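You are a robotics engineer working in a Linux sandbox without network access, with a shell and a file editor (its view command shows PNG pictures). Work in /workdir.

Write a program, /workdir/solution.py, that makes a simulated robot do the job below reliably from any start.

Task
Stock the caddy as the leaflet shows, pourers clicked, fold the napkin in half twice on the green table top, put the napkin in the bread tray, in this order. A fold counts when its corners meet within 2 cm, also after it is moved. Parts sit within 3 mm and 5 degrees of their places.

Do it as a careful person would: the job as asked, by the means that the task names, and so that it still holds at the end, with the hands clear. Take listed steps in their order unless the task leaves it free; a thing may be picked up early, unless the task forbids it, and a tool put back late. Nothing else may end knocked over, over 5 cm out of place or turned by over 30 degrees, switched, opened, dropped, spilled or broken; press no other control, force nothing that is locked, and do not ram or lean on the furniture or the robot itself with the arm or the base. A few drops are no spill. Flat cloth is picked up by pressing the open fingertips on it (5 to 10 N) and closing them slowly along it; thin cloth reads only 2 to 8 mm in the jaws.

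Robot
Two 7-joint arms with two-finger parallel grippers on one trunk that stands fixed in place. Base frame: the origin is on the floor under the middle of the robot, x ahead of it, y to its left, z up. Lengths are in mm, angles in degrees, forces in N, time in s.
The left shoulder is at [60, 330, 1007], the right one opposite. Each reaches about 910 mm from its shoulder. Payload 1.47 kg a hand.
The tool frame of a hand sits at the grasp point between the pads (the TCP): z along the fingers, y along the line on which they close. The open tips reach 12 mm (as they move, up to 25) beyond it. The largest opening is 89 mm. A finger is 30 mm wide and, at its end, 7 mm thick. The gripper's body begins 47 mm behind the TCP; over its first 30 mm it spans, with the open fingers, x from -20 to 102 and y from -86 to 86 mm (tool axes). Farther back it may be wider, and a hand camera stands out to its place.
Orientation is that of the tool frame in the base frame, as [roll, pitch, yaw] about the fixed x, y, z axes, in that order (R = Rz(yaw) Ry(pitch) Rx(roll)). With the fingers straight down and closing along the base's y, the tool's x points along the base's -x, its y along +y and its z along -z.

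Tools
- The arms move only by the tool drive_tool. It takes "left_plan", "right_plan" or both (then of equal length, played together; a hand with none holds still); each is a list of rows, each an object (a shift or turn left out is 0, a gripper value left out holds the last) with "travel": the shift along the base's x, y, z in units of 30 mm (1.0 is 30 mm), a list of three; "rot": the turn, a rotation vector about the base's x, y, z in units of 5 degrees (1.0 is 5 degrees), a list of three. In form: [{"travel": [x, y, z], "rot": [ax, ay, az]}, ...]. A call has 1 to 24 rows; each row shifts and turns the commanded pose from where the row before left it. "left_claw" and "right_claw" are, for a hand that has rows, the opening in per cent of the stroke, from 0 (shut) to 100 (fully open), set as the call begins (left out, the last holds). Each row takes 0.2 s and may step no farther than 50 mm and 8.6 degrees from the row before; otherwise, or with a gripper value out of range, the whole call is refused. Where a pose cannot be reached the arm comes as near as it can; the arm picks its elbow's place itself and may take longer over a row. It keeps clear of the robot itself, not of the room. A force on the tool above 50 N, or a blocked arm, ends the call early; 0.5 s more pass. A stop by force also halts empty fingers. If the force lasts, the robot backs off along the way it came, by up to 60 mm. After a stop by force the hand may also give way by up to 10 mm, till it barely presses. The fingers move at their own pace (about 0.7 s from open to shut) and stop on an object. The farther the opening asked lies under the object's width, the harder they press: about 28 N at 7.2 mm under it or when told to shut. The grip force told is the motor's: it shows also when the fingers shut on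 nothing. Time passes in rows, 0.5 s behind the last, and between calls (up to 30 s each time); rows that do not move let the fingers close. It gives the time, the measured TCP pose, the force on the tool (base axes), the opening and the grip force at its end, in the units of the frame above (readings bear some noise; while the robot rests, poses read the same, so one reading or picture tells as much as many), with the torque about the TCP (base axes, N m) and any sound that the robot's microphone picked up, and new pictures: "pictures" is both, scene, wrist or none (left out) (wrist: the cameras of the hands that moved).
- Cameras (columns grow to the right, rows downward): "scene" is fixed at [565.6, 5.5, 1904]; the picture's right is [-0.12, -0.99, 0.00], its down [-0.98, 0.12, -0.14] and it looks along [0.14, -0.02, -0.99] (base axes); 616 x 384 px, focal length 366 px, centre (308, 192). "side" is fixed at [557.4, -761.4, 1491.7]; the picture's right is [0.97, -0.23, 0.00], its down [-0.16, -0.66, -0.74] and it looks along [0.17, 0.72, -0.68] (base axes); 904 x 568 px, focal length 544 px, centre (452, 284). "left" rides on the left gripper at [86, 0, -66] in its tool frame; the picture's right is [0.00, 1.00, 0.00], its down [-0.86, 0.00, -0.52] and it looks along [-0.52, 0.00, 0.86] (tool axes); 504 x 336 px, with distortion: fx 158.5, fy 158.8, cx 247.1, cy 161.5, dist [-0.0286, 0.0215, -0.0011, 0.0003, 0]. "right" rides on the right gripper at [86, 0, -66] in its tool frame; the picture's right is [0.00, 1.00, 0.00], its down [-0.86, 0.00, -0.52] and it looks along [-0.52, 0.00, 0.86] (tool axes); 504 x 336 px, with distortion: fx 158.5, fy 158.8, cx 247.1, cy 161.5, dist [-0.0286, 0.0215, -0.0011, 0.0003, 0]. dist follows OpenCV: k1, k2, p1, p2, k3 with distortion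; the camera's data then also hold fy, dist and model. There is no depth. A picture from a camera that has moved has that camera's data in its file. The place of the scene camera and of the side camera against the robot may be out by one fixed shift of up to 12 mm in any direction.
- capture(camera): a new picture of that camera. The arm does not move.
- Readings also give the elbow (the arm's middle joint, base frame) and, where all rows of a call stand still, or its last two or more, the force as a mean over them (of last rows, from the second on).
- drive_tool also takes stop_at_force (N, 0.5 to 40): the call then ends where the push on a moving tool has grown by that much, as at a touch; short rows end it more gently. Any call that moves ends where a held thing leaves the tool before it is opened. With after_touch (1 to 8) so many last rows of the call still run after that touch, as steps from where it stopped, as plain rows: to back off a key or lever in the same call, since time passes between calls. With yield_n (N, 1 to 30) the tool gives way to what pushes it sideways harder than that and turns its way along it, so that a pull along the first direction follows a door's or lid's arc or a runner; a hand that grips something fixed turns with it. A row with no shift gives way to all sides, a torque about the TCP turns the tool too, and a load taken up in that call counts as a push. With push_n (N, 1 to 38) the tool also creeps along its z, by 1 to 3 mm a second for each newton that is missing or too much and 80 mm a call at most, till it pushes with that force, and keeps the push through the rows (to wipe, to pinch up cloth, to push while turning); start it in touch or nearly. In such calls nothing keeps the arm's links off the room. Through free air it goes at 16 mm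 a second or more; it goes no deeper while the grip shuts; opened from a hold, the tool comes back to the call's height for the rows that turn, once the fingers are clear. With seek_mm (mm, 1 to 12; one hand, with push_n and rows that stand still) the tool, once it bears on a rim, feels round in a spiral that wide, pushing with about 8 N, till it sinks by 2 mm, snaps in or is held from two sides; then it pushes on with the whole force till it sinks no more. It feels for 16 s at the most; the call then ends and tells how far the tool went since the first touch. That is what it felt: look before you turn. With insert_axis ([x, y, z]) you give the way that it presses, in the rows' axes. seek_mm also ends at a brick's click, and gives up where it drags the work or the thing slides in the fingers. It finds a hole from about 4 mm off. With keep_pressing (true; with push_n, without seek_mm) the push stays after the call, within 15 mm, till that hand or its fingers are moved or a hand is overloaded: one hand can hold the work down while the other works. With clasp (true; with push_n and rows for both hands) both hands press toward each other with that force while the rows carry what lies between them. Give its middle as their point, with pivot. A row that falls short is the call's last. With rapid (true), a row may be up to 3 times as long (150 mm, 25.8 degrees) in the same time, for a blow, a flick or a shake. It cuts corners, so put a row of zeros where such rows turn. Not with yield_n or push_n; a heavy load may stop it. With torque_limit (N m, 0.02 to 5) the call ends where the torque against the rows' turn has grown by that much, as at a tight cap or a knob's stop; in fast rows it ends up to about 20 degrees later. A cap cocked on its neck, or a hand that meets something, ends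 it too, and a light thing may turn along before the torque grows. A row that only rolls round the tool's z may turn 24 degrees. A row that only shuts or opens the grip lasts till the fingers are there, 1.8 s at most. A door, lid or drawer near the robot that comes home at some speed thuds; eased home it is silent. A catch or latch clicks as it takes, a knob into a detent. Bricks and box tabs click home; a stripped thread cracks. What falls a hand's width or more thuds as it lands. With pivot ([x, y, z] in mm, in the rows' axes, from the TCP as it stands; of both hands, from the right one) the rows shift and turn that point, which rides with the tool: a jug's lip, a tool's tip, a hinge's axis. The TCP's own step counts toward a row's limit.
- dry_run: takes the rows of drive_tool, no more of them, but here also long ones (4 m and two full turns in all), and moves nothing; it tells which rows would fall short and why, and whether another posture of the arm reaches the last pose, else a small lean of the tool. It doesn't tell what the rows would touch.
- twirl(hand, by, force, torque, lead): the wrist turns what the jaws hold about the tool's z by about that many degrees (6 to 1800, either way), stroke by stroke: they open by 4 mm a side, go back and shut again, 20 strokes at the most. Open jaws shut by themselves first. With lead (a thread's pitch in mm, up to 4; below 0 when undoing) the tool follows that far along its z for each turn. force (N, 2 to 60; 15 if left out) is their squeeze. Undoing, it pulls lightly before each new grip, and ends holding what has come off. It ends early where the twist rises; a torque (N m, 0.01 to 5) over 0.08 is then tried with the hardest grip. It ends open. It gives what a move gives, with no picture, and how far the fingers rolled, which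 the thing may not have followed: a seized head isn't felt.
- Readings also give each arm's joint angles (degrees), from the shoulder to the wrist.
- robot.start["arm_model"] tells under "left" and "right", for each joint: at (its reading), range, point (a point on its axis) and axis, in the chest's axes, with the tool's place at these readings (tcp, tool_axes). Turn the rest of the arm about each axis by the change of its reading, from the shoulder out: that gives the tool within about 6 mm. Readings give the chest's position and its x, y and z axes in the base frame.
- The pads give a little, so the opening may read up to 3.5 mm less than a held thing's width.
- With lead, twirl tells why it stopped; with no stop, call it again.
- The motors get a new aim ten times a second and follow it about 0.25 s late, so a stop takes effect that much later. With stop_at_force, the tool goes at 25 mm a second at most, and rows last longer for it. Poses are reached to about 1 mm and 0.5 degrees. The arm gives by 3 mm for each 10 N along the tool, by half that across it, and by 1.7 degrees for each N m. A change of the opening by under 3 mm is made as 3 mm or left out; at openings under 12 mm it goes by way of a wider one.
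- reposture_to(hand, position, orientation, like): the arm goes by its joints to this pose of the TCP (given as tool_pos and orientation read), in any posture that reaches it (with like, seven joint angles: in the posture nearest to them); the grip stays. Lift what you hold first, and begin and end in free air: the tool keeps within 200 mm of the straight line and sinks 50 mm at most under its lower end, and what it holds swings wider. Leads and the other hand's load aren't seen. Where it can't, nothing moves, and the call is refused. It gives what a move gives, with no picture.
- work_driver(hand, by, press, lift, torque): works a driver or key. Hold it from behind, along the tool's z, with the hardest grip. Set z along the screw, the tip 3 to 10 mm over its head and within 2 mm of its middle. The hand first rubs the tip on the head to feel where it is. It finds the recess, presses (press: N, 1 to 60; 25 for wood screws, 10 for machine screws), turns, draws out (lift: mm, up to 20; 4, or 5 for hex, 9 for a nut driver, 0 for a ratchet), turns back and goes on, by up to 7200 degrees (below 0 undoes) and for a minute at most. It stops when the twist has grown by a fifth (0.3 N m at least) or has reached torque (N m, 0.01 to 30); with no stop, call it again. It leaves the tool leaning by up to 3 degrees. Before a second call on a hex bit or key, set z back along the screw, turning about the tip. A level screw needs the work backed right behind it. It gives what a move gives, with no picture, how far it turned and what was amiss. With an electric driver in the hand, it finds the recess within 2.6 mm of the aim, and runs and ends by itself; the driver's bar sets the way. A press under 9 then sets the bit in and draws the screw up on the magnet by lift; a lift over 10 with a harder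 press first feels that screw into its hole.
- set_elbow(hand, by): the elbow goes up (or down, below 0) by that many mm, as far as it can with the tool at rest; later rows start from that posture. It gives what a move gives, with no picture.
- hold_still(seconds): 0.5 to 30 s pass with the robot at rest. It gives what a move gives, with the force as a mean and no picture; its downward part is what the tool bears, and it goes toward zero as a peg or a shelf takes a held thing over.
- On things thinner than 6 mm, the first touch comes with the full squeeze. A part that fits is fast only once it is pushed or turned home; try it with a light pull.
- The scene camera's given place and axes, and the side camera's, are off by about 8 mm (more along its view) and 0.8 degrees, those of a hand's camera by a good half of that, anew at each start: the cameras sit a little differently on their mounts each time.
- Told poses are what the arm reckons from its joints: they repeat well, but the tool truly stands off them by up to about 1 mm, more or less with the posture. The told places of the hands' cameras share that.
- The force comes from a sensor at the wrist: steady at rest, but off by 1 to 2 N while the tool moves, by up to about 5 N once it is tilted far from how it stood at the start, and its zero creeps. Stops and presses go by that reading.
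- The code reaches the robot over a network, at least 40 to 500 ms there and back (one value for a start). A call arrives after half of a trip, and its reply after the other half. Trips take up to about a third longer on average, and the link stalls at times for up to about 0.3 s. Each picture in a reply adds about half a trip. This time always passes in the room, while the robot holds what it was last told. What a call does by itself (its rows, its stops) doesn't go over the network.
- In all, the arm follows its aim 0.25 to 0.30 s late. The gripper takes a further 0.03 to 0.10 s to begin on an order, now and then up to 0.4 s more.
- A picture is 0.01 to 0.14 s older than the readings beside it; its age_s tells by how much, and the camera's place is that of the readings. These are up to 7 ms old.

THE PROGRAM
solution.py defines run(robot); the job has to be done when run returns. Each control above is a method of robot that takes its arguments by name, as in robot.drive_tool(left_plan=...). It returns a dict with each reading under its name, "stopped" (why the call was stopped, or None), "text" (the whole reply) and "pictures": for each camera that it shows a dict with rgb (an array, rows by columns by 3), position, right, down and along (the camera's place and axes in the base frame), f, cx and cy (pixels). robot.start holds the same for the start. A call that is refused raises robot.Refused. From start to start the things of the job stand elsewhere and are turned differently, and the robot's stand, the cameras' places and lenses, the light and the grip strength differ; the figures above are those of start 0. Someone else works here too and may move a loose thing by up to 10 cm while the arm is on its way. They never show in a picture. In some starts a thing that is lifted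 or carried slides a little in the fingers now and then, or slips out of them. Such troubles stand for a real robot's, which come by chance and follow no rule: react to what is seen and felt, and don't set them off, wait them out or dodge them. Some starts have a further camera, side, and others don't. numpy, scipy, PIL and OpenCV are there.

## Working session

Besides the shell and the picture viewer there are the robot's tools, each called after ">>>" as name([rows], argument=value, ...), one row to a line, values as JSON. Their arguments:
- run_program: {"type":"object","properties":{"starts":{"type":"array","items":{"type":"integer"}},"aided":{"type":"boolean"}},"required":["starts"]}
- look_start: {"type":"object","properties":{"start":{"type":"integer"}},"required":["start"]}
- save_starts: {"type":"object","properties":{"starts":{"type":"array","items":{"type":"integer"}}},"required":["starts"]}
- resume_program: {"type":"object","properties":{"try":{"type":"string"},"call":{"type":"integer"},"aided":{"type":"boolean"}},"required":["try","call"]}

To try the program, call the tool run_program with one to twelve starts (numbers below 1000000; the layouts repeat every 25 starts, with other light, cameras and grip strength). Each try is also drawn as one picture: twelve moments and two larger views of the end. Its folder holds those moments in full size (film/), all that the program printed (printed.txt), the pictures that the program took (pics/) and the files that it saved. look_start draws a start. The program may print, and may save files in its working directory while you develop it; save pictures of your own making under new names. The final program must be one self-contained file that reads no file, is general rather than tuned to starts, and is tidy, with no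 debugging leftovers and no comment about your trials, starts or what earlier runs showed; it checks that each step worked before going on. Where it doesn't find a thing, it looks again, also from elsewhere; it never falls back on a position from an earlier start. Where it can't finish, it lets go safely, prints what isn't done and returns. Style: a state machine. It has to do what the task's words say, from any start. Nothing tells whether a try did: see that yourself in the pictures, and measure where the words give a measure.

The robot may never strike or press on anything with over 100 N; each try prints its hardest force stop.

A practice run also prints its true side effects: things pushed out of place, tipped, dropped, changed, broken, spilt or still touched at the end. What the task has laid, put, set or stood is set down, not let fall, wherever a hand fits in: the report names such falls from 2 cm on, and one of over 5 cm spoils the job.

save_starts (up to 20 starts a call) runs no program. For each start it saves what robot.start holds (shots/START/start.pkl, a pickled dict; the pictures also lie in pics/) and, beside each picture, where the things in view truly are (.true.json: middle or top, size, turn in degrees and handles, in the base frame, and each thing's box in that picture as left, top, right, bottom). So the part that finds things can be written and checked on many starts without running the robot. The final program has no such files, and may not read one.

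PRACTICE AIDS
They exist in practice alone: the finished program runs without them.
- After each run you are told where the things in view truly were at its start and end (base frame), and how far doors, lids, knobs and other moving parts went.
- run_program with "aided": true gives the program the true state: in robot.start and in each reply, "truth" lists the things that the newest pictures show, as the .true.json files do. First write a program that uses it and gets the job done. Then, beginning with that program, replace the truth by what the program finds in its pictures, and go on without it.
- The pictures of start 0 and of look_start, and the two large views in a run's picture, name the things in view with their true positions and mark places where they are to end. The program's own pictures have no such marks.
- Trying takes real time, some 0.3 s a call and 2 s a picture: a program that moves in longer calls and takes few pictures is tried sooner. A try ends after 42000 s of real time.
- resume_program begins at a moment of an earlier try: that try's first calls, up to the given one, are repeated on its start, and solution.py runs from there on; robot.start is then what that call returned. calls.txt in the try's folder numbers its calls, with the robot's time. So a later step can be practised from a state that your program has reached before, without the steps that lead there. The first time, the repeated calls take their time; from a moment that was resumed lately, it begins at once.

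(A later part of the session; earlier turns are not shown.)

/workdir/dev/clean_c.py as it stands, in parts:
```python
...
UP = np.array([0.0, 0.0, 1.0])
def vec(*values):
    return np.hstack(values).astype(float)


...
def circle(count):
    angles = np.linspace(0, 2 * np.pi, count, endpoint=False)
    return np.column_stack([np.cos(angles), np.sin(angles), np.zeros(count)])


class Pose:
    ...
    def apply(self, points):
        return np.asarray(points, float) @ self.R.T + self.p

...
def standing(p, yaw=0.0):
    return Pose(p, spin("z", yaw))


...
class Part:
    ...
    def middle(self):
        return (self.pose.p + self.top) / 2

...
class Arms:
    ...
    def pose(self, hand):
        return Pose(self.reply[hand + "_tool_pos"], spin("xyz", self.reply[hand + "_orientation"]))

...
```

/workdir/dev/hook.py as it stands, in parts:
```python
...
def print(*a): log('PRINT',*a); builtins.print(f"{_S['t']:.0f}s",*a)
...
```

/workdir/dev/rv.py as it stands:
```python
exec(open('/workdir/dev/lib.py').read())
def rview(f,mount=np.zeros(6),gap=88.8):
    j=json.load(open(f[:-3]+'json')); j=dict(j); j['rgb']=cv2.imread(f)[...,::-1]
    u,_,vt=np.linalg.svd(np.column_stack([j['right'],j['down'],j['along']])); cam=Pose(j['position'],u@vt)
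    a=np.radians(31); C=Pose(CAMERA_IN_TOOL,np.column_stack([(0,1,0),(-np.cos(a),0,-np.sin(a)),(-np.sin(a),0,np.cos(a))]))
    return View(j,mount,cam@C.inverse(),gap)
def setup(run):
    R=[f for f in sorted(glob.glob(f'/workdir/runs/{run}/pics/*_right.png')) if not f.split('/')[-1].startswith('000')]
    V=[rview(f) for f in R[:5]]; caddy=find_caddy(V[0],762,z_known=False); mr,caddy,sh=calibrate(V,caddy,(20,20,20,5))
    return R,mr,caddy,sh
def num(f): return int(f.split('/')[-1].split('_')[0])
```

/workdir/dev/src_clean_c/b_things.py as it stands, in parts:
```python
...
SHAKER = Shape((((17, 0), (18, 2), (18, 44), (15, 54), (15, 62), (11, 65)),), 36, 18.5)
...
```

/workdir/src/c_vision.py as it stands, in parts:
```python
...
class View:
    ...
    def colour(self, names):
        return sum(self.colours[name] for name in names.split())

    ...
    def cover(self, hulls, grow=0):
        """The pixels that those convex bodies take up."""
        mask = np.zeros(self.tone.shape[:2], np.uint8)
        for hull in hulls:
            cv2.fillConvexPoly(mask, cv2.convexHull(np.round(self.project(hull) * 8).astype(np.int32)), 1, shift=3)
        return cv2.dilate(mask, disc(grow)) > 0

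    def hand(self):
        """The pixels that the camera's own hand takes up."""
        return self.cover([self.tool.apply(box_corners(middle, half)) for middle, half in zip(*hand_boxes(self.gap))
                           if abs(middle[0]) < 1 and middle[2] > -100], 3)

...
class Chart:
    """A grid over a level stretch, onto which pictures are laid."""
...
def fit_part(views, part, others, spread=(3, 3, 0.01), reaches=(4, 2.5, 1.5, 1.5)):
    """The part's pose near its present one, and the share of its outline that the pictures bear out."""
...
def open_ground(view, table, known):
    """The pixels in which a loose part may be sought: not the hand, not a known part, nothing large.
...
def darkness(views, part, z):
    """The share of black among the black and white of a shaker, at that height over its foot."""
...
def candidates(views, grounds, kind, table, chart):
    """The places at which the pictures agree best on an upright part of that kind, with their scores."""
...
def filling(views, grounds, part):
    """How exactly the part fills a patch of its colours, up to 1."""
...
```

```bash
cd /workdir; cat > dev/g4.py <<'EOF'
exec(open('/workdir/dev/rv.py').read())
R,mr,caddy,sh=setup('032_start183'); table=caddy.p[2]-22
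F=sorted(glob.glob('/workdir/runs/035_start183/pics/*_right.png'))
V=[rview(f,mr) for f in F[-30:]]
k=[i for i,v in enumerate(V) if np.linalg.norm(v.pose.p[:2]-(637,-218))<8][-1]
views=V[k:k+2]; print(F[-30:][k],[v.pose.p for v in views])
part=Part('pepper shaker',standing(vec(637,-218,table)))
grounds=[open_ground(v,table,[]) for v in views]; chart=Chart(part.middle[:2]-90,part.middle[:2]+90,2.5)
for score,place in candidates(views,grounds,part.kind,table,chart):
    p=Part(part.kind,standing(place)); p.pose,share=fit_part(views,p,[])
    print(p.pose.p,'score %.2f share %.2f foot %.2f cap %.2f fill %.2f'%(score,share,darkness(views,p,5),darkness(views,p,59),filling(views,grounds,p)),[round(darkness([v],p,5),2) for v in views])
cv2.imwrite('/workdir/view/a.png',np.hstack([cv2.resize(cv2.imread(f)[30:230,150:350],None,fx=2.5,fy=2.5,interpolation=cv2.INTER_CUBIC) for f in F[-30:][k:k+2]]))
EOF
python3 dev/g4.py
```

```text
/workdir/runs/035_start183/pics/622_right.png [array([ 637.36, -214.96, 1058.54]), array([ 528.56, -215.37, 1058.73])]
[ 637.99 -217.73  740.15] score 0.61 share 0.56 foot 0.49 cap 0.05 fill 0.81 [np.float32(0.04), np.float32(0.78)]
```

View /workdir/view/a.png

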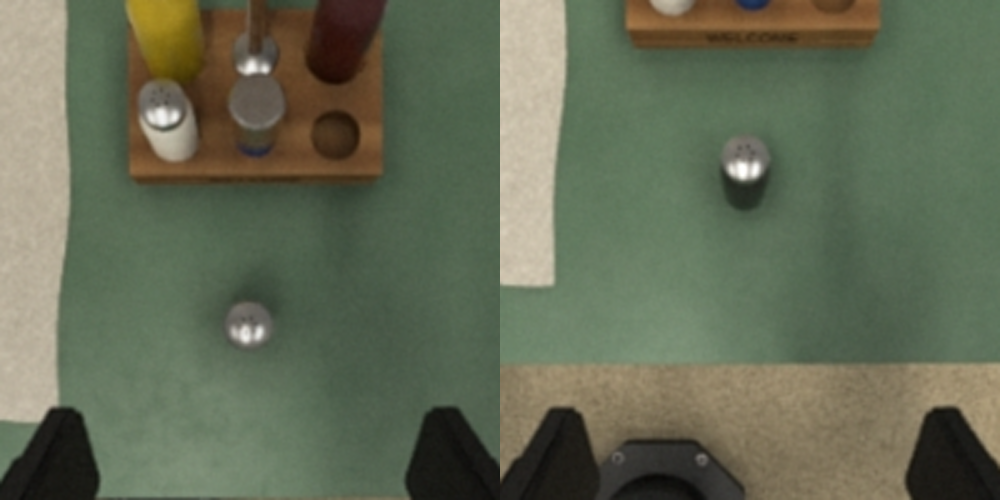

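```bash
cd /workdir; wc -l src/*.py; grep -n "darkness\|right_shaker" -r src; cat dev/g4.py; echo ------; cat dev/g1.py; echo -----; cat dev/g2.py; cat dev/build.sh
```

```text
  102 src/a_geometry.py
  146 src/b_things.py
  547 src/c_vision.py
  156 src/d_arms.py
  111 src/e_plan.py
   86 src/e_right.py
  447 src/f_caddy.py
  104 src/g_cloth.py
  340 src/h_napkin.py
   25 src/i_run.py
 2064 total
src/c_vision.py:373:def darkness(views, part, z):
src/c_vision.py:384:def right_shaker(views, part):
src/c_vision.py:388:    foot, cap = darkness(views, part, 5), darkness(views, part, 59)
src/c_vision.py:418:        if score + 1.5 * share > most and right_shaker(views, part):
src/c_vision.py:468:        if merit > most and right_shaker(views, part):
exec(open('/workdir/dev/rv.py').read())
R,mr,caddy,sh=setup('032_start183'); table=caddy.p[2]-22
F=sorted(glob.glob('/workdir/runs/035_start183/pics/*_right.png'))
V=[rview(f,mr) for f in F[-30:]]
k=[i for i,v in enumerate(V) if np.linalg.norm(v.pose.p[:2]-(637,-218))<8][-1]
views=V[k:k+2]; print(F[-30:][k],[v.pose.p for v in views])
part=Part('pepper shaker',standing(vec(637,-218,table)))
grounds=[open_ground(v,table,[]) for v in views]; chart=Chart(part.middle[:2]-90,part.middle[:2]+90,2.5)
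for score,place in candidates(views,grounds,part.kind,table,chart):
    p=Part(part.kind,standing(place)); p.pose,share=fit_part(views,p,[])
    print(p.pose.p,'score %.2f share %.2f foot %.2f cap %.2f fill %.2f'%(score,share,darkness(views,p,5),darkness(views,p,59),filling(views,grounds,p)),[round(darkness([v],p,5),2) for v in views])
cv2.imwrite('/workdir/view/a.png',np.hstack([cv2.resize(cv2.imread(f)[30:230,150:350],None,fx=2.5,fy=2.5,interpolation=cv2.INTER_CUBIC) for f in F[-30:][k:k+2]]))
------
exec(open('/workdir/dev/rv.py').read())
R,mr,caddy,sh=setup('032_start184'); print(mr,caddy.p,caddy.yaw,sh)
N={num(f):f for f in R}; table=caddy.p[2]-22
for ids in ([30,32,34,37,39],[341,343,345,347,349],[353,355,358,360,362,364]):
    views=[rview(N[i],mr) for i in ids]
    grounds=[open_ground(v,table,[]) for v in views]; chart=Chart(*WITHIN_REACH,3.0)
    for kind in ('salt shaker','pepper shaker'):
        for score,place in candidates(views,grounds,kind,table,chart):
            part=Part(kind,standing(place)); part.pose,share=fit_part(views,part,[])
            print(ids[0],kind,part.pose.p,'score %.2f share %.2f sum %.2f foot %.2f cap %.2f'%(score,share,score+1.5*share,darkness(views,part,5),darkness(views,part,59)),right_shaker(views,part))
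-----
exec(open('/workdir/dev/rv.py').read())
from multiprocessing import Pool
def one(run):
    s=int(run.split('start')[1]); R,mr,caddy,sh=setup(run); table=caddy.p[2]-22
    views=[rview(f,mr) for f in R[5:10]]; out=[run,sh]
    for kind in ('salt shaker','pepper shaker'):
        t=[p for p in true_parts(layout(s)) if p.kind==kind]
        if not t: out+=[np.nan]*3; continue
        part=t[0]; part.pose,share=fit_part(views,Part(kind,standing(vec(part.pose.p[:2],table))),[])
        out+=[darkness(views,part,5),darkness(views,part,59),share]
    return out
runs=sorted(r.split('/')[-1] for k in ('022','028','031','032') for r in glob.glob(f'/workdir/runs/{k}_start*'))
cv2.setNumThreads(1)
with Pool(4) as p: O=p.map(one,runs)
A=np.array([o[1:] for o in O])
for i,n in enumerate(['calib','salt foot','salt cap','salt share','pepper foot','pepper cap','pepper share']):
    v=np.sort(A[:,i][~np.isnan(A[:,i])]); print(n,len(v),v[:6],'..',np.median(v).round(2),'..',v[-6:])
print('pepper-salt',np.sort(A[:,4]-A[:,1])[:6])
#!/bin/bash
cd /workdir; cat src/[a-z]_*.py "$@" > solution.py; python3 -m pyflakes solution.py 2>/dev/null; python3 -c "import ast;ast.parse(open('solution.py').read())"; wc -l solution.py
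```

```bash
cd /workdir; cat src/c_vision.py
```

```text
# ---------------------------------------------------------------- pictures

# log(R/G), log(B/G) and log(G) against the table's green, and the spread of each
COLOURS = {
    "green": ((0.0, 0.0, -0.1), (0.07, 0.07, 0.30)),
    "yellow": ((0.37, -1.0, 0.15), (0.10, 0.30, 0.35)),
    "red": ((0.72, 0.17, -1.0), (0.20, 0.10, 0.40)),
    "blue": ((-0.25, 0.62, -0.6), (0.20, 0.17, 0.35)),
    "wood": ((0.54, -0.25, -0.3), (0.11, 0.11, 0.40)),
    "white": ((0.22, 0.13, 0.30), (0.07, 0.07, 0.35)),
    "black": ((0.17, 0.12, -1.1), (0.10, 0.10, 0.35)),
}


def sample(image, pixels):
    pixels = np.asarray(pixels, np.float32)
    return cv2.remap(image, pixels[..., 0], pixels[..., 1], cv2.INTER_LINEAR, borderMode=cv2.BORDER_REPLICATE)


def disc(radius):
    size = 2 * int(round(radius)) + 1
    return cv2.getStructuringElement(cv2.MORPH_ELLIPSE, (size, size))


def box_corners(middle, half):
    return middle + half * np.array(list(itertools.product((-1, 1), repeat=3)))


class View:
    """A hand camera's picture. The mount is that camera's shift and turn against its told pose."""

    def __init__(self, picture, mount, tool, gap):
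        u, _, vt = np.linalg.svd(np.column_stack([picture["right"], picture["down"], picture["along"]]))
        self.told = Pose(picture["position"], u @ vt)
        self.focal = vec(picture["f"], picture.get("fy", picture["f"]))
        self.centre = vec(picture["cx"], picture["cy"]) - 0.5
        self.dist = np.array(picture.get("dist", np.zeros(5)), float)
        self.tool, self.gap = tool, gap
        self.set_mount(mount)
        rgb = np.asarray(picture["rgb"], np.float32) + 4
        self.size = vec(rgb.shape[1], rgb.shape[0])
        red, green, blue = cv2.split(rgb)
        table = (green > 1.05 * red) & (green > 1.03 * blue) & (green > 50)
        self.tone = rgb / np.median(rgb[table] if table.any() else rgb.reshape(-1, 3), axis=0)

    def set_mount(self, mount):
        self.pose = self.told @ Pose(mount[:3], Rotation.from_rotvec(mount[3:], degrees=True).as_matrix())

    @cached_property
    def colours(self):
        """For each colour, how surely each pixel has it."""
        red, green, blue = cv2.split(np.log(cv2.GaussianBlur(self.tone, (0, 0), 0.6)))
        shade = np.dstack([red - green, blue - green, green])
        odds = [(1 + (((shade - np.float32(mean)) / np.float32(spread)) ** 2).sum(2) / 4) ** -4
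                for mean, spread in COLOURS.values()]
        return dict(zip(COLOURS, odds / sum(odds)))

    def colour(self, names):
        return sum(self.colours[name] for name in names.split())

    @cached_property
    def contrast(self):
        """Brightness and two colour differences, in which edges are sought."""
        red, green, blue = cv2.split(self.tone)
        return np.dstack([green, 2 * (red - green), 2 * (blue - green)])

    @cached_property
    def grain(self):
        """The direction and the clearness of the edge at each pixel, whichever of its sides is the lighter."""
        smooth = cv2.GaussianBlur(np.sqrt(self.tone), (0, 0), 0.8)
        x, y = cv2.Sobel(smooth, -1, 1, 0), cv2.Sobel(smooth, -1, 0, 1)
        xx, xy, yy = (x * x).sum(2), (x * y).sum(2), (y * y).sum(2)
        return np.dstack([xx - yy, 2 * xy]) / (xx + yy + 0.0225)[..., None]

    def project(self, points):
        local = self.pose.local(points)
        depth = np.maximum(local[..., 2], 0.3 * np.linalg.norm(local, axis=-1))
        x, y = local[..., 0] / depth, local[..., 1] / depth
        k1, k2, p1, p2, k3 = self.dist
        rr = x * x + y * y
        gain = 1 + rr * (k1 + rr * (k2 + rr * k3))
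        return self.centre + self.focal * np.stack([x * gain + 2 * p1 * x * y + p2 * (rr + 2 * x * x),
                                                    y * gain + p1 * (rr + 2 * y * y) + 2 * p2 * x * y], -1)

    def across(self, points, ways):
        """The picture's directions across lines that run those ways."""
        return unit(self.project(points + ways) - self.project(points))[:, ::-1] * (1, -1)

    def inside(self, pixels, margin=3):
        return ((pixels > margin) & (pixels < self.size - 1 - margin)).all(-1)

    def cover(self, hulls, grow=0):
        """The pixels that those convex bodies take up."""
        mask = np.zeros(self.tone.shape[:2], np.uint8)
        for hull in hulls:
            cv2.fillConvexPoly(mask, cv2.convexHull(np.round(self.project(hull) * 8).astype(np.int32)), 1, shift=3)
        return cv2.dilate(mask, disc(grow)) > 0

    def hand(self):
        """The pixels that the camera's own hand takes up."""
        return self.cover([self.tool.apply(box_corners(middle, half)) for middle, half in zip(*hand_boxes(self.gap))
                           if abs(middle[0]) < 1 and middle[2] > -100], 3)

    def hidden(self, parts):
        return self.hand() | self.cover([hull for part in parts for hull in part.hulls()], 2)

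    def rim(self, hulls):
        """Points on the outline of a group of convex bodies, and the outward direction in the picture at each."""
        rings = []
        for hull in hulls:
            pixels = self.project(hull).astype(np.float32)
            order = cv2.convexHull(pixels, returnPoints=False).ravel()
            rings.append((hull[np.r_[order, order[0]]], pixels[np.r_[order, order[0]]]))
        points, normals = [], []
        for ring, pixels in rings:
            length = np.r_[0, np.cumsum(np.linalg.norm(np.diff(pixels, axis=0), axis=1))]
            stops = np.linspace(0, length[-1], int(np.clip(length[-1] / 1.5, 16, 120)), endpoint=False)
            spots = np.column_stack([np.interp(stops, length, column) for column in ring.T])
            here = self.project(spots)
            outward = unit(np.roll(here, -1, 0) - np.roll(here, 1, 0))[:, ::-1] * (1, -1)
            others = [other for _, other in rings if other is not pixels]
            free = [all(cv2.pointPolygonTest(other, tuple(pixel), False) < 0 for other in others)
                    for pixel in here + 1.5 * outward]
            points.append(spots[free])
            normals.append(outward[free])
        return np.vstack(points), np.vstack(normals)

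    def edges(self, pixels, normals, reach):
        """The clearest edge across each pixel, within reach: where it lies and how strong it is."""
        steps = np.arange(-reach - 1, reach + 1.01, 0.25)
        lines = pixels[:, None] + steps[:, None] * normals[:, None]
        sideways = (normals[:, ::-1] * (1, -1))[:, None]
        profile = sum(sample(self.contrast, lines + k * sideways) for k in (-0.8, 0, 0.8)) / 3
        slope = np.linalg.norm(profile[:, 6:] - profile[:, :-6], axis=2)
        steps = steps[3:-3]
        peaks = (slope[:, 1:-1] >= slope[:, :-2]) & (slope[:, 1:-1] > slope[:, 2:])
        merit = peaks * np.sqrt(slope[:, 1:-1]) * np.exp(-0.5 * (steps[1:-1] / reach) ** 2)
        best, rows = merit.argmax(1) + 1, np.arange(len(pixels))
        before, peak, after = (slope[rows, best + k] for k in (-1, 0, 1))
        fine = np.clip((before - after) / np.minimum(before - 2 * peak + after, -1e-9), -1, 1) / 8
        return pixels + (steps[best] + fine)[:, None] * normals, peak * peaks.any(1)


def fit_edges(sights, place, start, spread, reaches):
    """Draws a model's edges onto those of the pictures.

    A sight is a view, the pixels to leave out, and a function that gives the edges seen of a model at a pose,
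    as points and directions across them. place(x) gives that pose for each sight. The unknowns x keep near
    their start by their spread. Returns x, the number of edge points that agree and the number in sight.
    """
    x = np.array(start, float)
    for reach in reaches:
        matches, strong = [], []
        for (view, mask, trace), pose in zip(sights, place(x)):
            points, normals = trace(view, pose)
            pixels = view.project(points)
            clear = view.inside(pixels) & (sample(mask.view(np.uint8), pixels[None])[0] == 0)
            found, strength = view.edges(pixels, normals, reach)
            weight = np.clip(strength / 0.15 - 0.3, 0, 1)
            matches.append((view, pose.local(points[clear]), found[clear], (normals * weight[:, None])[clear]))
            strong += list(weight[clear] > 0.2)

        def misfit(y):
            return np.concatenate([((view.project(moved.apply(points)) - found) * across).sum(1)
                                   for (view, points, found, across), moved in zip(matches, place(y))]
                                  + [0.3 * (y - start) / spread])

        result = least_squares(misfit, x, loss="cauchy", f_scale=max(0.3, reach / 5), max_nfev=12, xtol=1e-5)
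        x = result.x
    return x, int(np.sum(np.abs(result.fun[:-len(x)])[strong] < 0.8)) if strong else 0, len(strong)


class Chart:
    """A grid over a level stretch, onto which pictures are laid."""

    def __init__(self, low, high, cell):
        self.cell = cell
        self.grid = np.stack(np.meshgrid(*(np.arange(a, b, cell) for a, b in zip(low, high))), -1)

    def lay(self, view, image, z):
        pixels = view.project(np.dstack([self.grid, np.full(self.grid.shape[:2], z)]))
        return sample(np.float32(image), pixels) * view.inside(pixels)

    def place(self, cells):
        return self.grid[0, 0] + self.cell * np.asarray(cells, float)

    def cells(self, points):
        return (points[..., :2] - self.grid[0, 0]) / self.cell


# ---------------------------------------------------------------- finding the caddy

# Straight runs of a finger's outline, from the middle of its pad's front edge, in the tool's axes.
FINGER_OUTLINE = (((-15, 0.6, -30), (-15, 0.6, -3)), ((-12, 0.6, 0), (12, 0.6, 0)),
                  ((15, 3, 0.2), (15, 7, 0.2)), ((15, 8, -2), (15, 8, -10)))


def caddy_edges(view, caddy):
    """The rims of the wells, and those edges of the top that stand out against the table."""
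    ring = circle(36)
    points = [vec(x, y, 0) + r * ring for x, y, r in WELLS.values()]
    outward = [ring] * len(WELLS)
    eye, half = caddy.local(view.pose.p), CADDY_SIZE * (0.5, 0.5, 0)
    for side in (vec(1, 0, 0), vec(-1, 0, 0), vec(0, 1, 0), vec(0, -1, 0)):
        drop = 0 if side @ (eye - side * half) < 0 else CADDY_SIZE[2]
        points.append((side + np.outer(np.linspace(-0.9, 0.9, 24), np.cross(UP, side))) * (half + 0.3) - drop * UP)
        outward.append(np.tile(side, (24, 1)))
    points, outward = caddy.apply(np.vstack(points)), np.vstack(outward) @ caddy.R.T
    return points, view.across(points, np.cross(UP, outward))


def finger_edges(view, tool):
    """The outline of the fingertips."""
    corner = vec(0, view.gap / 2, tip_reach(view.gap))
    runs = [np.linspace(a, b, 12) + corner for a, b in FINGER_OUTLINE]
    points = np.vstack([run * (1, side, 1) for run in runs for side in (1, -1)])
    ways = np.vstack([np.tile(unit(run[-1] - run[0]) * (1, side, 1), (len(run), 1))
                      for run in runs for side in (1, -1)])
    return tool.apply(points), view.across(tool.apply(points), ways @ tool.R.T)


def fit_caddy(view, caddy, parts=(), reaches=(4, 2.5, 1.5)):
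    """The caddy's pose near the given one, the edge points that agree and those that could be seen."""
    def place(x):
        return [standing(caddy.p + vec(x[:2], 0), caddy.yaw + x[2])]
    x, agree, seen = fit_edges([(view, view.hidden(parts), caddy_edges)], place, np.zeros(3), vec(3, 3, 2), reaches)
    return place(x)[0], agree, seen


def wooden_blocks(view, z, chart):
    """The middle, the short and the long side and the short side's heading of each wide wooden patch."""
    wood = np.uint8(chart.lay(view, view.colour("wood"), z) > 0.5)
    wood = cv2.morphologyEx(cv2.morphologyEx(wood, cv2.MORPH_CLOSE, disc(12 / chart.cell)),
                            cv2.MORPH_OPEN, disc(25 / chart.cell))
    for contour in cv2.findContours(wood, cv2.RETR_EXTERNAL, cv2.CHAIN_APPROX_NONE)[0]:
        middle, (a, b), angle = cv2.minAreaRect(contour)
        yield chart.place(middle), min(a, b) * chart.cell, max(a, b) * chart.cell, angle + 90 * (a > b)


def find_caddy(view, z, parts=(), z_known=True):
    """The caddy's pose from one picture, or None. Where z is only a guess, the caddy's size corrects it."""
    best, most = None, 80
    for middle, short, long, heading in wooden_blocks(view, z, Chart((380, -700), (1100, 500), 2.0)):
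        scale = CADDY_SIZE[1] / long
        if abs(math.log(scale)) < 0.3 and 0.55 < short / long < 0.85:
            top = view.pose.p + (1 if z_known else scale) * (vec(middle, z) - view.pose.p)
            for yaw in (heading, heading + 180):
                caddy, agree, _ = fit_caddy(view, standing(top, yaw), parts, (5, 3, 2, 1.5))
                if agree > most:
                    best, most = caddy, agree
    return best


def track_caddy(view, caddy, parts):
    """The caddy's pose now, sought ever farther from where it stood; None if the picture doesn't settle it."""
    def fit(start):
        moved = [Part(part.kind, start @ caddy.inverse() @ part.pose) if part.seated else part for part in parts]
        return fit_caddy(view, start, moved)

    pose, agree, seen = fit(caddy)
    if seen < 60:
        return None
    if agree < 0.8 * seen:
        shifts = np.vstack([np.zeros(3), 5 * circle(6), 11 * circle(12)])
        pose, agree, seen = max((fit(caddy.shifted(shift)) for shift in shifts), key=lambda result: result[1])
    return pose if agree > max(0.65 * seen, 55) else find_caddy(view, caddy.p[2], parts)


def calibrate(views, caddy, spread):
    """Fits the camera's mount to the caddy, whose x, y, z and yaw are free by their spread, and to the fingers."""
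    def place(x):
        for view in views:
            view.set_mount(x[:6])
        return [standing(caddy.p + x[6:9], caddy.yaw + x[9])] * len(views) + [view.tool for view in views]

    sights, spread = [(view, view.hand(), caddy_edges) for view in views], vec(5, 5, 8, 0.6, 0.6, 0.6, spread)
    x = fit_edges(sights, place, np.zeros(10), spread, (6, 5, 4, 2.5))[0]
    sights += [(view, view.cover([]), finger_edges) for view in views]
    x, agree, seen = fit_edges(sights, place, x, spread, (6, 5, 4, 2.5, 2, 1.5))
    return x[:6], place(x)[0], agree / max(seen, 1)


# ---------------------------------------------------------------- finding the parts

WITHIN_REACH = ((440, -660), (940, 300))
# In the order in which they are sought: slices of each part as z, radius and the colours that may cover it.
MARKS = {
    "oil bottle": ((6, 21, "yellow"), (55, 21, "yellow"), (95, 7, "yellow")),
    "vinegar bottle": ((6, 21, "red"), (55, 21, "red"), (95, 7, "red")),
    "toothpick pot": ((4, 14, "blue"), (20, 14, "blue"), (33, 14, "blue wood")),
    "table number": ((5, 9, "wood"), (25, 7, "wood"), (54, 7, "wood")),
    "salt shaker": ((5, 17, "white"), (35, 17, "white"), (62, 13, "white")),
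    "pepper shaker": ((5, 17, "black white"), (35, 17, "black white"), (62, 13, "white")),
    "number stand": ((17, 14, "white"), (119, 5, "white")),
    "toothpick cover": ((33, 16, "white"),),
    "pourer": ((3, 11, "black"), (13, 11, "black white")),
}
# Glossy flanks mirror the table and toothpicks are ragged, so only these pieces show a clean outline.
CLEAN_PIECES = {
    "number stand": Shape((((17, 14), (9, 20)), ((5.6, 119), (5.6, 120)))),
    "toothpick cover": Shape((((17.2, 32), (17.2, 33)),)),
    "toothpick pot": Shape((((15, 0), (15, 36)),)),
    "pepper shaker": Shape((((15, 55), (15, 62), (11, 65)),)),
    "vinegar bottle": Shape((((20.5, 0), (22, 45), (22, 62), (20.5, 68), (17, 75), (7.5, 84)), BOTTLE.pieces[1])),
}


def clean_hulls(part):
    if part.inverted:
        return [hull - part.shape.height * UP + UP for hull in CLEAN_PIECES[part.kind].hulls()]
    return (part.shape if part.fallen else CLEAN_PIECES.get(part.kind, part.shape)).hulls()


def in_front(view, part, others):
    """Those of the others that may hide the part."""
    def distance(thing):
        return np.linalg.norm((thing.pose.p - view.pose.p)[:2])
    return [other for other in others if other is not part
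            and other.top[2] > part.pose.p[2] + 30 and distance(other) < distance(part) + 10]


def fit_part(views, part, others, spread=(3, 3, 0.01), reaches=(4, 2.5, 1.5, 1.5)):
    """The part's pose near its present one, and the share of its outline that the pictures bear out."""
    hulls = clean_hulls(part)

    def place(x):
        return [Pose(part.pose.p + x[:3], spin("z", x[3]) @ part.pose.R)] * len(views)

    def trace(view, pose):
        return view.rim([pose.apply(hull) for hull in hulls])

    x, agree, seen = fit_edges([(view, view.hidden(in_front(view, part, others)), trace) for view in views], place,
                               np.zeros(4), vec(spread, 10 if part.shape.plate or part.fallen else 0.01), reaches)
    return place(x)[0], agree / max(seen, 20)


def likeness(view, part, others, names=None):
    """The share of the part's place in the picture that has those colours, or its own; None if little shows."""
    marks = MARKS[part.kind]
    hulls = [part.pose.apply(hull) for hull in clean_hulls(part)]
    mask = view.cover(hulls) & ~view.hidden(in_front(view, part, others))
    return view.colour(names or marks[len(marks) // 2][2])[mask].mean() if mask.sum() > 60 else None


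def grip_likeness(first, view, shape, held):
    """How well the edges of a held part lie as they did in the first picture, up to 1."""
    skin = shape.skin(0.7)
    skin = skin[np.abs(skin[:, 1]) < shape.width / 2 - 1.5] * vec(1.04, 1, 1)
    skin = skin[np.argsort(np.linalg.norm((first.tool @ held).apply(skin) - first.pose.p, axis=1))]
    pixels, nearest = np.unique(np.round(first.project((first.tool @ held).apply(skin))), axis=0, return_index=True)
    slides = np.array(list(itertools.product((-0.8, 0, 0.8), (0,), (0, -1, -2))))
    before = sample(first.grain, pixels[None])
    after = sample(view.grain, view.project((view.tool @ held).apply(skin[nearest] + slides[:, None])))
    return np.max((after * before).sum((1, 2)) / np.sqrt((after ** 2).sum((1, 2)) * (before ** 2).sum() + 1e-9))


def open_ground(view, table, known):
    """The pixels in which a loose part may be sought: not the hand, not a known part, nothing large.

    What has rolled onto the napkin and isn't white is left in.
    """
    kernel = disc(42 * view.focal[0] / (view.pose.p[2] - table))
    green, white = view.colour("green") > 0.5, view.colour("white") > 0.5
    top = np.zeros(green.shape, np.uint8)
    bare = cv2.findNonZero(cv2.morphologyEx(np.uint8(green), cv2.MORPH_OPEN, disc(6)))
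    if bare is not None:
        cv2.fillConvexPoly(top, cv2.convexHull(bare), 1)
    napkin = cv2.dilate(cv2.morphologyEx(top & white, cv2.MORPH_OPEN, kernel), kernel) & top
    large = cv2.morphologyEx(np.uint8(~green), cv2.MORPH_OPEN, kernel) & (white | (napkin == 0))
    return ~view.hidden(known) & (cv2.dilate(large, disc(2)) == 0)


def darkness(views, part, z):
    """The share of black among the black and white of a shaker, at that height over its foot."""
    black = white = 1.0
    band = part.pose.apply(np.vstack([14 * circle(16) + (z + k) * UP for k in (-3, 3)]))
    for view in views:
        flank = view.cover([band]) & ~view.hand()
        black += view.colour("black")[flank].sum()
        white += view.colour("white")[flank].sum() / 2
    return black / (black + white)


def right_shaker(views, part):
    """False where a shaker's foot is too dark for the salt, or no darker than the pepper's cap."""
    if part.shape is not SHAKER:
        return True
    foot, cap = darkness(views, part, 5), darkness(views, part, 59)
    divide = 0.25 if part.fallen else 0.5
    return foot > max(divide, cap) if part.kind == "pepper shaker" else foot < divide


def candidates(views, grounds, kind, table, chart):
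    """The places at which the pictures agree best on an upright part of that kind, with their scores."""
    score = 0
    for z, radius, names in MARKS[kind]:
        kernel = np.float32(disc(radius / chart.cell))
        votes, voters = (cv2.filter2D(sum(chart.lay(view, vote(view) * ground, table + z)
                                          for view, ground in zip(views, grounds)), -1, kernel / kernel.sum())
                         for vote in (lambda view: 2 * view.colour(names) - 1, lambda view: 1))
        score = score + votes / (voters + 0.7) / len(MARKS[kind])
    for _ in range(3):
        _, best, _, cell = cv2.minMaxLoc(score)
        if best > 0.15:
            yield best, vec(chart.place(cell), table)
        score = score * (np.linalg.norm(chart.grid - chart.place(cell), axis=2) > 25)


def find_upright(views, grounds, kind, levels, chart, others):
    """The part of that kind that stands at one of those levels, or None."""
    best, most = None, 1.05
    for score, place in itertools.chain(*(candidates(views, grounds, kind, level, chart) for level in levels)):
        part = Part(kind, standing(place))
        if part.shape.plate:
            part = max((Part(kind, standing(place, yaw)) for yaw in range(-90, 90, 10)),
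                       key=lambda turned: sum(likeness(view, turned, others) or 0 for view in views))
        part.pose, share = fit_part(views, part, others)
        if score + 1.5 * share > most and right_shaker(views, part):
            best, most = part, score + 1.5 * share
    return best


def all_colours(kind):
    """The colours in which a part may show, with its shaded side."""
    return " ".join({"black", *(name for *_, names in MARKS[kind] for name in names.split())})


def lying_candidates(views, grounds, kind, level, chart):
    """The ways of lying in which a part of that kind best fills a patch of its colours."""
    z = lying(kind, 0, level * UP).middle[2]
    votes, voters = (sum(chart.lay(view, vote(view) * ground, z) for view, ground in zip(views, grounds))
                     for vote in (lambda view: view.colour(all_colours(kind)), lambda view: 1))
    headings, scores = range(0, 360, 6), []
    for heading in headings:
        inside = np.zeros((51, 51), np.uint8)
        for hull in lying(kind, heading, np.zeros(3)).hulls():
            cv2.fillConvexPoly(inside, cv2.convexHull(np.int32(8 * (hull[:, :2] / chart.cell + 25))), 1, shift=3)
        own, beside = (cv2.filter2D(votes, -1, kernel) / (cv2.filter2D(voters, -1, kernel) + 0.3)
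                       for kernel in (mask / mask.sum() for mask in (inside, cv2.dilate(inside, disc(2)) - inside)))
        scores.append(own - beside)
    scores = np.array(scores)
    for _ in range(7):
        turn, row, column = np.unravel_index(scores.argmax(), scores.shape)
        if scores.max() > 0.25:
            yield from (lying(kind, headings[turn] + flip, vec(chart.grid[row, column], level)) for flip in (0, 180))
        scores = scores * (np.linalg.norm(chart.grid - chart.grid[row, column], axis=2) > 35)


def filling(views, grounds, part):
    """How exactly the part fills a patch of its colours, up to 1."""
    filled, area = 0.0, 30.0
    for view, ground in zip(views, grounds):
        colour = view.colour(all_colours(part.kind))
        core = view.cover([part.pose.apply(hull) for hull in clean_hulls(part)]) & ground
        beside = view.cover(part.hulls(), 14) & ~view.cover(part.hulls(), 1) & ground
        filled += colour[core].sum()
        area += core.sum() + colour[beside].sum()
    return filled / area


def find_any_way(views, grounds, kind, levels, chart, others):
    """The part of that kind that stands at one of those levels or lies on the first, or None."""
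    best, most = None, 1.0
    for part in filter(None, [find_upright(views, grounds, kind, levels, chart, others),
                              *lying_candidates(views, grounds, kind, levels[0], chart)]):
        part.pose, share = fit_part(views, part, others)
        merit = share + filling(views, grounds, part)
        if merit > most and right_shaker(views, part):
            best, most = part, merit
    return best


def cover_pose(view, cover):
    """Tells from straight above how the cover rests.

    Its top is smooth. Its flank shows streaks along the axis, and a groove near the mouth. Its inside is neither.
    """
    place = vec(cover.middle[:2], cover.floor)
    face = view.cover([place + cover.shape.height * UP + 13 * circle(16)])
    shade = cv2.GaussianBlur(np.log(view.tone[..., 1]), (0, 0), 0.8)
    slope = np.column_stack([*np.nonzero(face), np.ones(face.sum())])
    if np.std(shade[face] - slope @ np.linalg.lstsq(slope, shade[face], rcond=None)[0]) < 0.09:
        return standing(place)
    streaks = view.grain[face].mean(0)
    if np.linalg.norm(streaks) < 0.3:
        return resting(cover.kind, spin("y", 180), place).pose
    heading = bearing(view.pose.R @ towards(bearing(streaks) / 2 + 90))
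    pose = fit_part([view], lying(cover.kind, heading, place), [])[0]
    arc = cover.shape.radius * circle(48)[18:31]
    rings = [sample(shade, view.project(pose.apply(arc + z * UP))[None]).mean() for z in range(2, 32)]
    dips = np.convolve(rings, (1, 0, 0, -2, 0, 0, 1), "valid")
    return pose if dips[:7].max() > dips[-7:].max() else pose @ Pose(cover.shape.height * UP, spin("x", 180))


def survey(views, caddy, wanted, known, find):
    """Finds parts of the wanted kinds on the table. A kind that isn't seen is left out."""
    table, chart = caddy.p[2] - CADDY_SIZE[2], Chart(*WITHIN_REACH, 3.0)
    grounds = [open_ground(view, table, known) for view in views]
    found = []
    for kind in sorted(wanted, key=list(MARKS).index):
        part = find(views, grounds, kind, [table], chart, known + found)
        if part and not over_caddy(caddy, part):
            found.append(part)
            grounds = [ground & ~view.cover(part.hulls(), 2) for view, ground in zip(views, grounds)]
    return found


def find_on_caddy(views, caddy, kind, known):
    """The part of that kind that rests on the caddy's top or stands in a well, or None."""
    chart = Chart(caddy.p[:2] - CADDY_SIZE[:2] / 2 - 15, caddy.p[:2] + CADDY_SIZE[:2] / 2 + 15, 3.0)
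    part = find_any_way(views, [~view.hidden(known) for view in views], kind,
                        [caddy.p[2], caddy.p[2] - WELL_DEPTH], chart, known)
    return part if part and over_caddy(caddy, part) else None


def still_there(views, part, others):
    pose, share = fit_part(views, part, others)
    return share > 0.45 and np.linalg.norm(pose.p - part.pose.p) < 4


def find_closely(views, caddy, part, others):
    """How a part rests at about its known place, by pictures of which the first is from straight above; or None."""
    grounds = [~view.hidden(others) if over_caddy(caddy, part) else open_ground(view, part.floor, others)
               for view in views]
    chart = Chart(part.middle[:2] - 90, part.middle[:2] + 90, 2.5)
    found = find_any_way(views, grounds, part.kind, [part.floor], chart, others)
    if found and found.kind == "toothpick cover":
        found.pose = cover_pose(views[0], found)
        found.pose = fit_part(views, found, others)[0]
    return found


def bare_spots(views, table, known, centre):
    """A few places with bare table round them, the roomiest first, at an easy distance from the centre."""
    chart = Chart(*WITHIN_REACH, 6.0)
    clear = [~view.hidden(known) for view in views]
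    green, seen = (sum(chart.lay(view, vote(view) * mask, table) for view, mask in zip(views, clear))
                   for vote in (lambda view: view.colour("green"), lambda view: 1))
    room = cv2.distanceTransform(np.uint8(green > 0.5 * seen + 0.1), cv2.DIST_L2, 5) * chart.cell
    worth = np.minimum(room, 90) - np.maximum(np.abs(np.linalg.norm(chart.grid - centre[:2], axis=2) - 590) - 30, 0)
    spots = []
    while len(spots) < 5 and worth.max() > 35:
        spots.append(vec(chart.place(cv2.minMaxLoc(worth)[3]), table))
        worth = worth * (np.linalg.norm(chart.grid - spots[-1][:2], axis=2) > 50)
    return spots
```

```bash
cd /workdir; grep -n "SHAKER" -A3 src/b_things.py | head -30; python3 - <<'E'
import re
p='src/c_vision.py'; s=open(p).read()
old=s[s.index('def darkness('):s.index('def candidates(')]
new='''def darkness(views, part, z, behind=()):
    """The share of black among the black and white of a shaker, at that height and not behind those heights."""
    def band(height):
        return part.pose.apply(np.vstack([14 * circle(16) + (height + k) * UP for k in (-3, 3)]))

    black = white = 1.0
    for view in views:
        flank = view.cover([band(z)]) & ~view.hand() & ~view.cover([band(height) for height in behind], 2)
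        black += view.colour("black")[flank].sum()
        white += view.colour("white")[flank].sum() / 2
    return black / (black + white)


def right_shaker(views, part):
    """False where a shaker's foot is too dark for the salt, or no darker than the pepper's cap."""
    if part.shape is not SHAKER:
        return True
    foot, cap = darkness(views, part, 5, behind=[59]), darkness(views, part, 59)
    divide = 0.25 if part.fallen else 0.45
    return foot > max(divide, cap) if part.kind == "pepper shaker" else foot < divide


'''
open(p,'w').write(s.replace(old,new))
E
sed -i 's/darkness(views,p,5)/darkness(views,p,5,[59])/; s/darkness(\[v\],p,5)/darkness([v],p,5,[59])/' dev/g4.py
sed -i 's/darkness(views,part,5)/darkness(views,part,5,[59])/' dev/g1.py dev/g2.py
cat dev/rv.py; python3 dev/g4.py; python3 dev/g1.py; time python3 dev/g2.py
```

```text
45:SHAKER = Shape((((17, 0), (18, 2), (18, 44), (15, 54), (15, 62), (11, 65)),), 36, 18.5)
46-SHAPES = {
47-    "number stand": Shape((((17, 0), (17, 14), (9, 20)), ((6, 20), (6, 120))), 12, 58, lies_at=96),
48-    "table number": Shape((((10.5, 0), (10.5, 18)),), 44, 20, plate=(6.9, 21.8, 18, 58), lies_at=93),
--
54:    "salt shaker": SHAKER,
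55:    "pepper shaker": SHAKER,
56-}
57-
58-CADDY_SIZE = vec(124, 190, 22)
exec(open('/workdir/dev/lib.py').read())
def rview(f,mount=np.zeros(6),gap=88.8):
    j=json.load(open(f[:-3]+'json')); j=dict(j); j['rgb']=cv2.imread(f)[...,::-1]
    u,_,vt=np.linalg.svd(np.column_stack([j['right'],j['down'],j['along']])); cam=Pose(j['position'],u@vt)
    a=np.radians(31); C=Pose(CAMERA_IN_TOOL,np.column_stack([(0,1,0),(-np.cos(a),0,-np.sin(a)),(-np.sin(a),0,np.cos(a))]))
    return View(j,mount,cam@C.inverse(),gap)
def setup(run):
    R=[f for f in sorted(glob.glob(f'/workdir/runs/{run}/pics/*_right.png')) if not f.split('/')[-1].startswith('000')]
    V=[rview(f) for f in R[:5]]; caddy=find_caddy(V[0],762,z_known=False); mr,caddy,sh=calibrate(V,caddy,(20,20,20,5))
    return R,mr,caddy,sh
def num(f): return int(f.split('/')[-1].split('_')[0])
/workdir/runs/035_start183/pics/622_right.png [array([ 637.36, -214.96, 1058.54]), array([ 528.56, -215.37, 1058.73])]
[ 637.99 -217.73  740.15] score 0.61 share 0.56 foot 0.98 cap 0.05 fill 0.81 [np.float32(0.5), np.float32(0.98)]
[-1.31 -2.04  6.49 -0.21  0.17 -0.1 ] [ 809.02 -224.67  761.69] 0.0598488120705171 0.9747347145022739
30 salt shaker [ 611.26 -140.68  739.69] score 0.57 share 0.89 sum 1.91 foot 0.35 cap 0.07 True
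30 salt shaker [ 628.5  -331.74  739.69] score 0.28 share 0.40 sum 0.88 foot 0.32 cap 0.06 True
30 pepper shaker [ 611.52 -141.44  739.69] score 0.68 share 0.74 sum 1.80 foot 0.36 cap 0.07 False
30 pepper shaker [ 695.44 -353.45  739.69] score 0.65 share 0.54 sum 1.46 foot 0.95 cap 0.14 True
30 pepper shaker [ 631.69 -326.17  739.69] score 0.35 share 0.21 sum 0.67 foot 0.37 cap 0.05 False
341 salt shaker [ 611.28 -140.46  739.69] score 0.66 share 0.87 sum 1.96 foot 0.16 cap 0.06 True
341 pepper shaker [ 611.5  -141.55  739.69] score 0.71 share 0.70 sum 1.76 foot 0.18 cap 0.06 False
341 pepper shaker [ 694.84 -353.3   739.69] score 0.62 share 0.62 sum 1.56 foot 1.00 cap 0.09 True
353 salt shaker [ 611.4  -140.74  739.69] score 0.65 share 0.85 sum 1.92 foot 0.16 cap 0.08 True
353 pepper shaker [ 611.48 -141.28  739.69] score 0.70 share 0.71 sum 1.76 foot 0.17 cap 0.08 False
353 pepper shaker [ 695.05 -352.95  739.69] score 0.64 share 0.54 sum 1.45 foot 1.00 cap 0.12 True
calib 48 [0.92 0.94 0.95 0.95 0.95 0.95] .. 0.97 .. [0.98 0.98 0.98 0.98 0.98 0.98]
salt foot 48 [0.07 0.08 0.08 0.09 0.12 0.13] .. 0.21 .. [0.3  0.32 0.33 0.34 0.35 0.37]
salt cap 48 [0.03 0.03 0.03 0.03 0.03 0.04] .. 0.05 .. [0.06 0.06 0.07 0.07 0.07 0.08]
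salt share 48 [0.66 0.76 0.77 0.78 0.78 0.79] .. 0.86 .. [0.9  0.9  0.9  0.91 0.91 0.92]
pepper foot 48 [0.92 0.94 0.95 0.95 0.96 0.98] .. 0.99 .. [1. 1. 1. 1. 1. 1.]
pepper cap 48 [0.05 0.05 0.06 0.06 0.06 0.06] .. 0.08 .. [0.09 0.09 0.1  0.11 0.12 0.14]
pepper share 48 [0.43 0.43 0.44 0.45 0.46 0.47] .. 0.54 .. [0.64 0.67 0.68 0.69 0.7  0.71]
pepper-salt [0.61 0.62 0.65 0.67 0.67 0.69]
real	0m56.236s
user	1m50.348s
sys	0m0.913s
```

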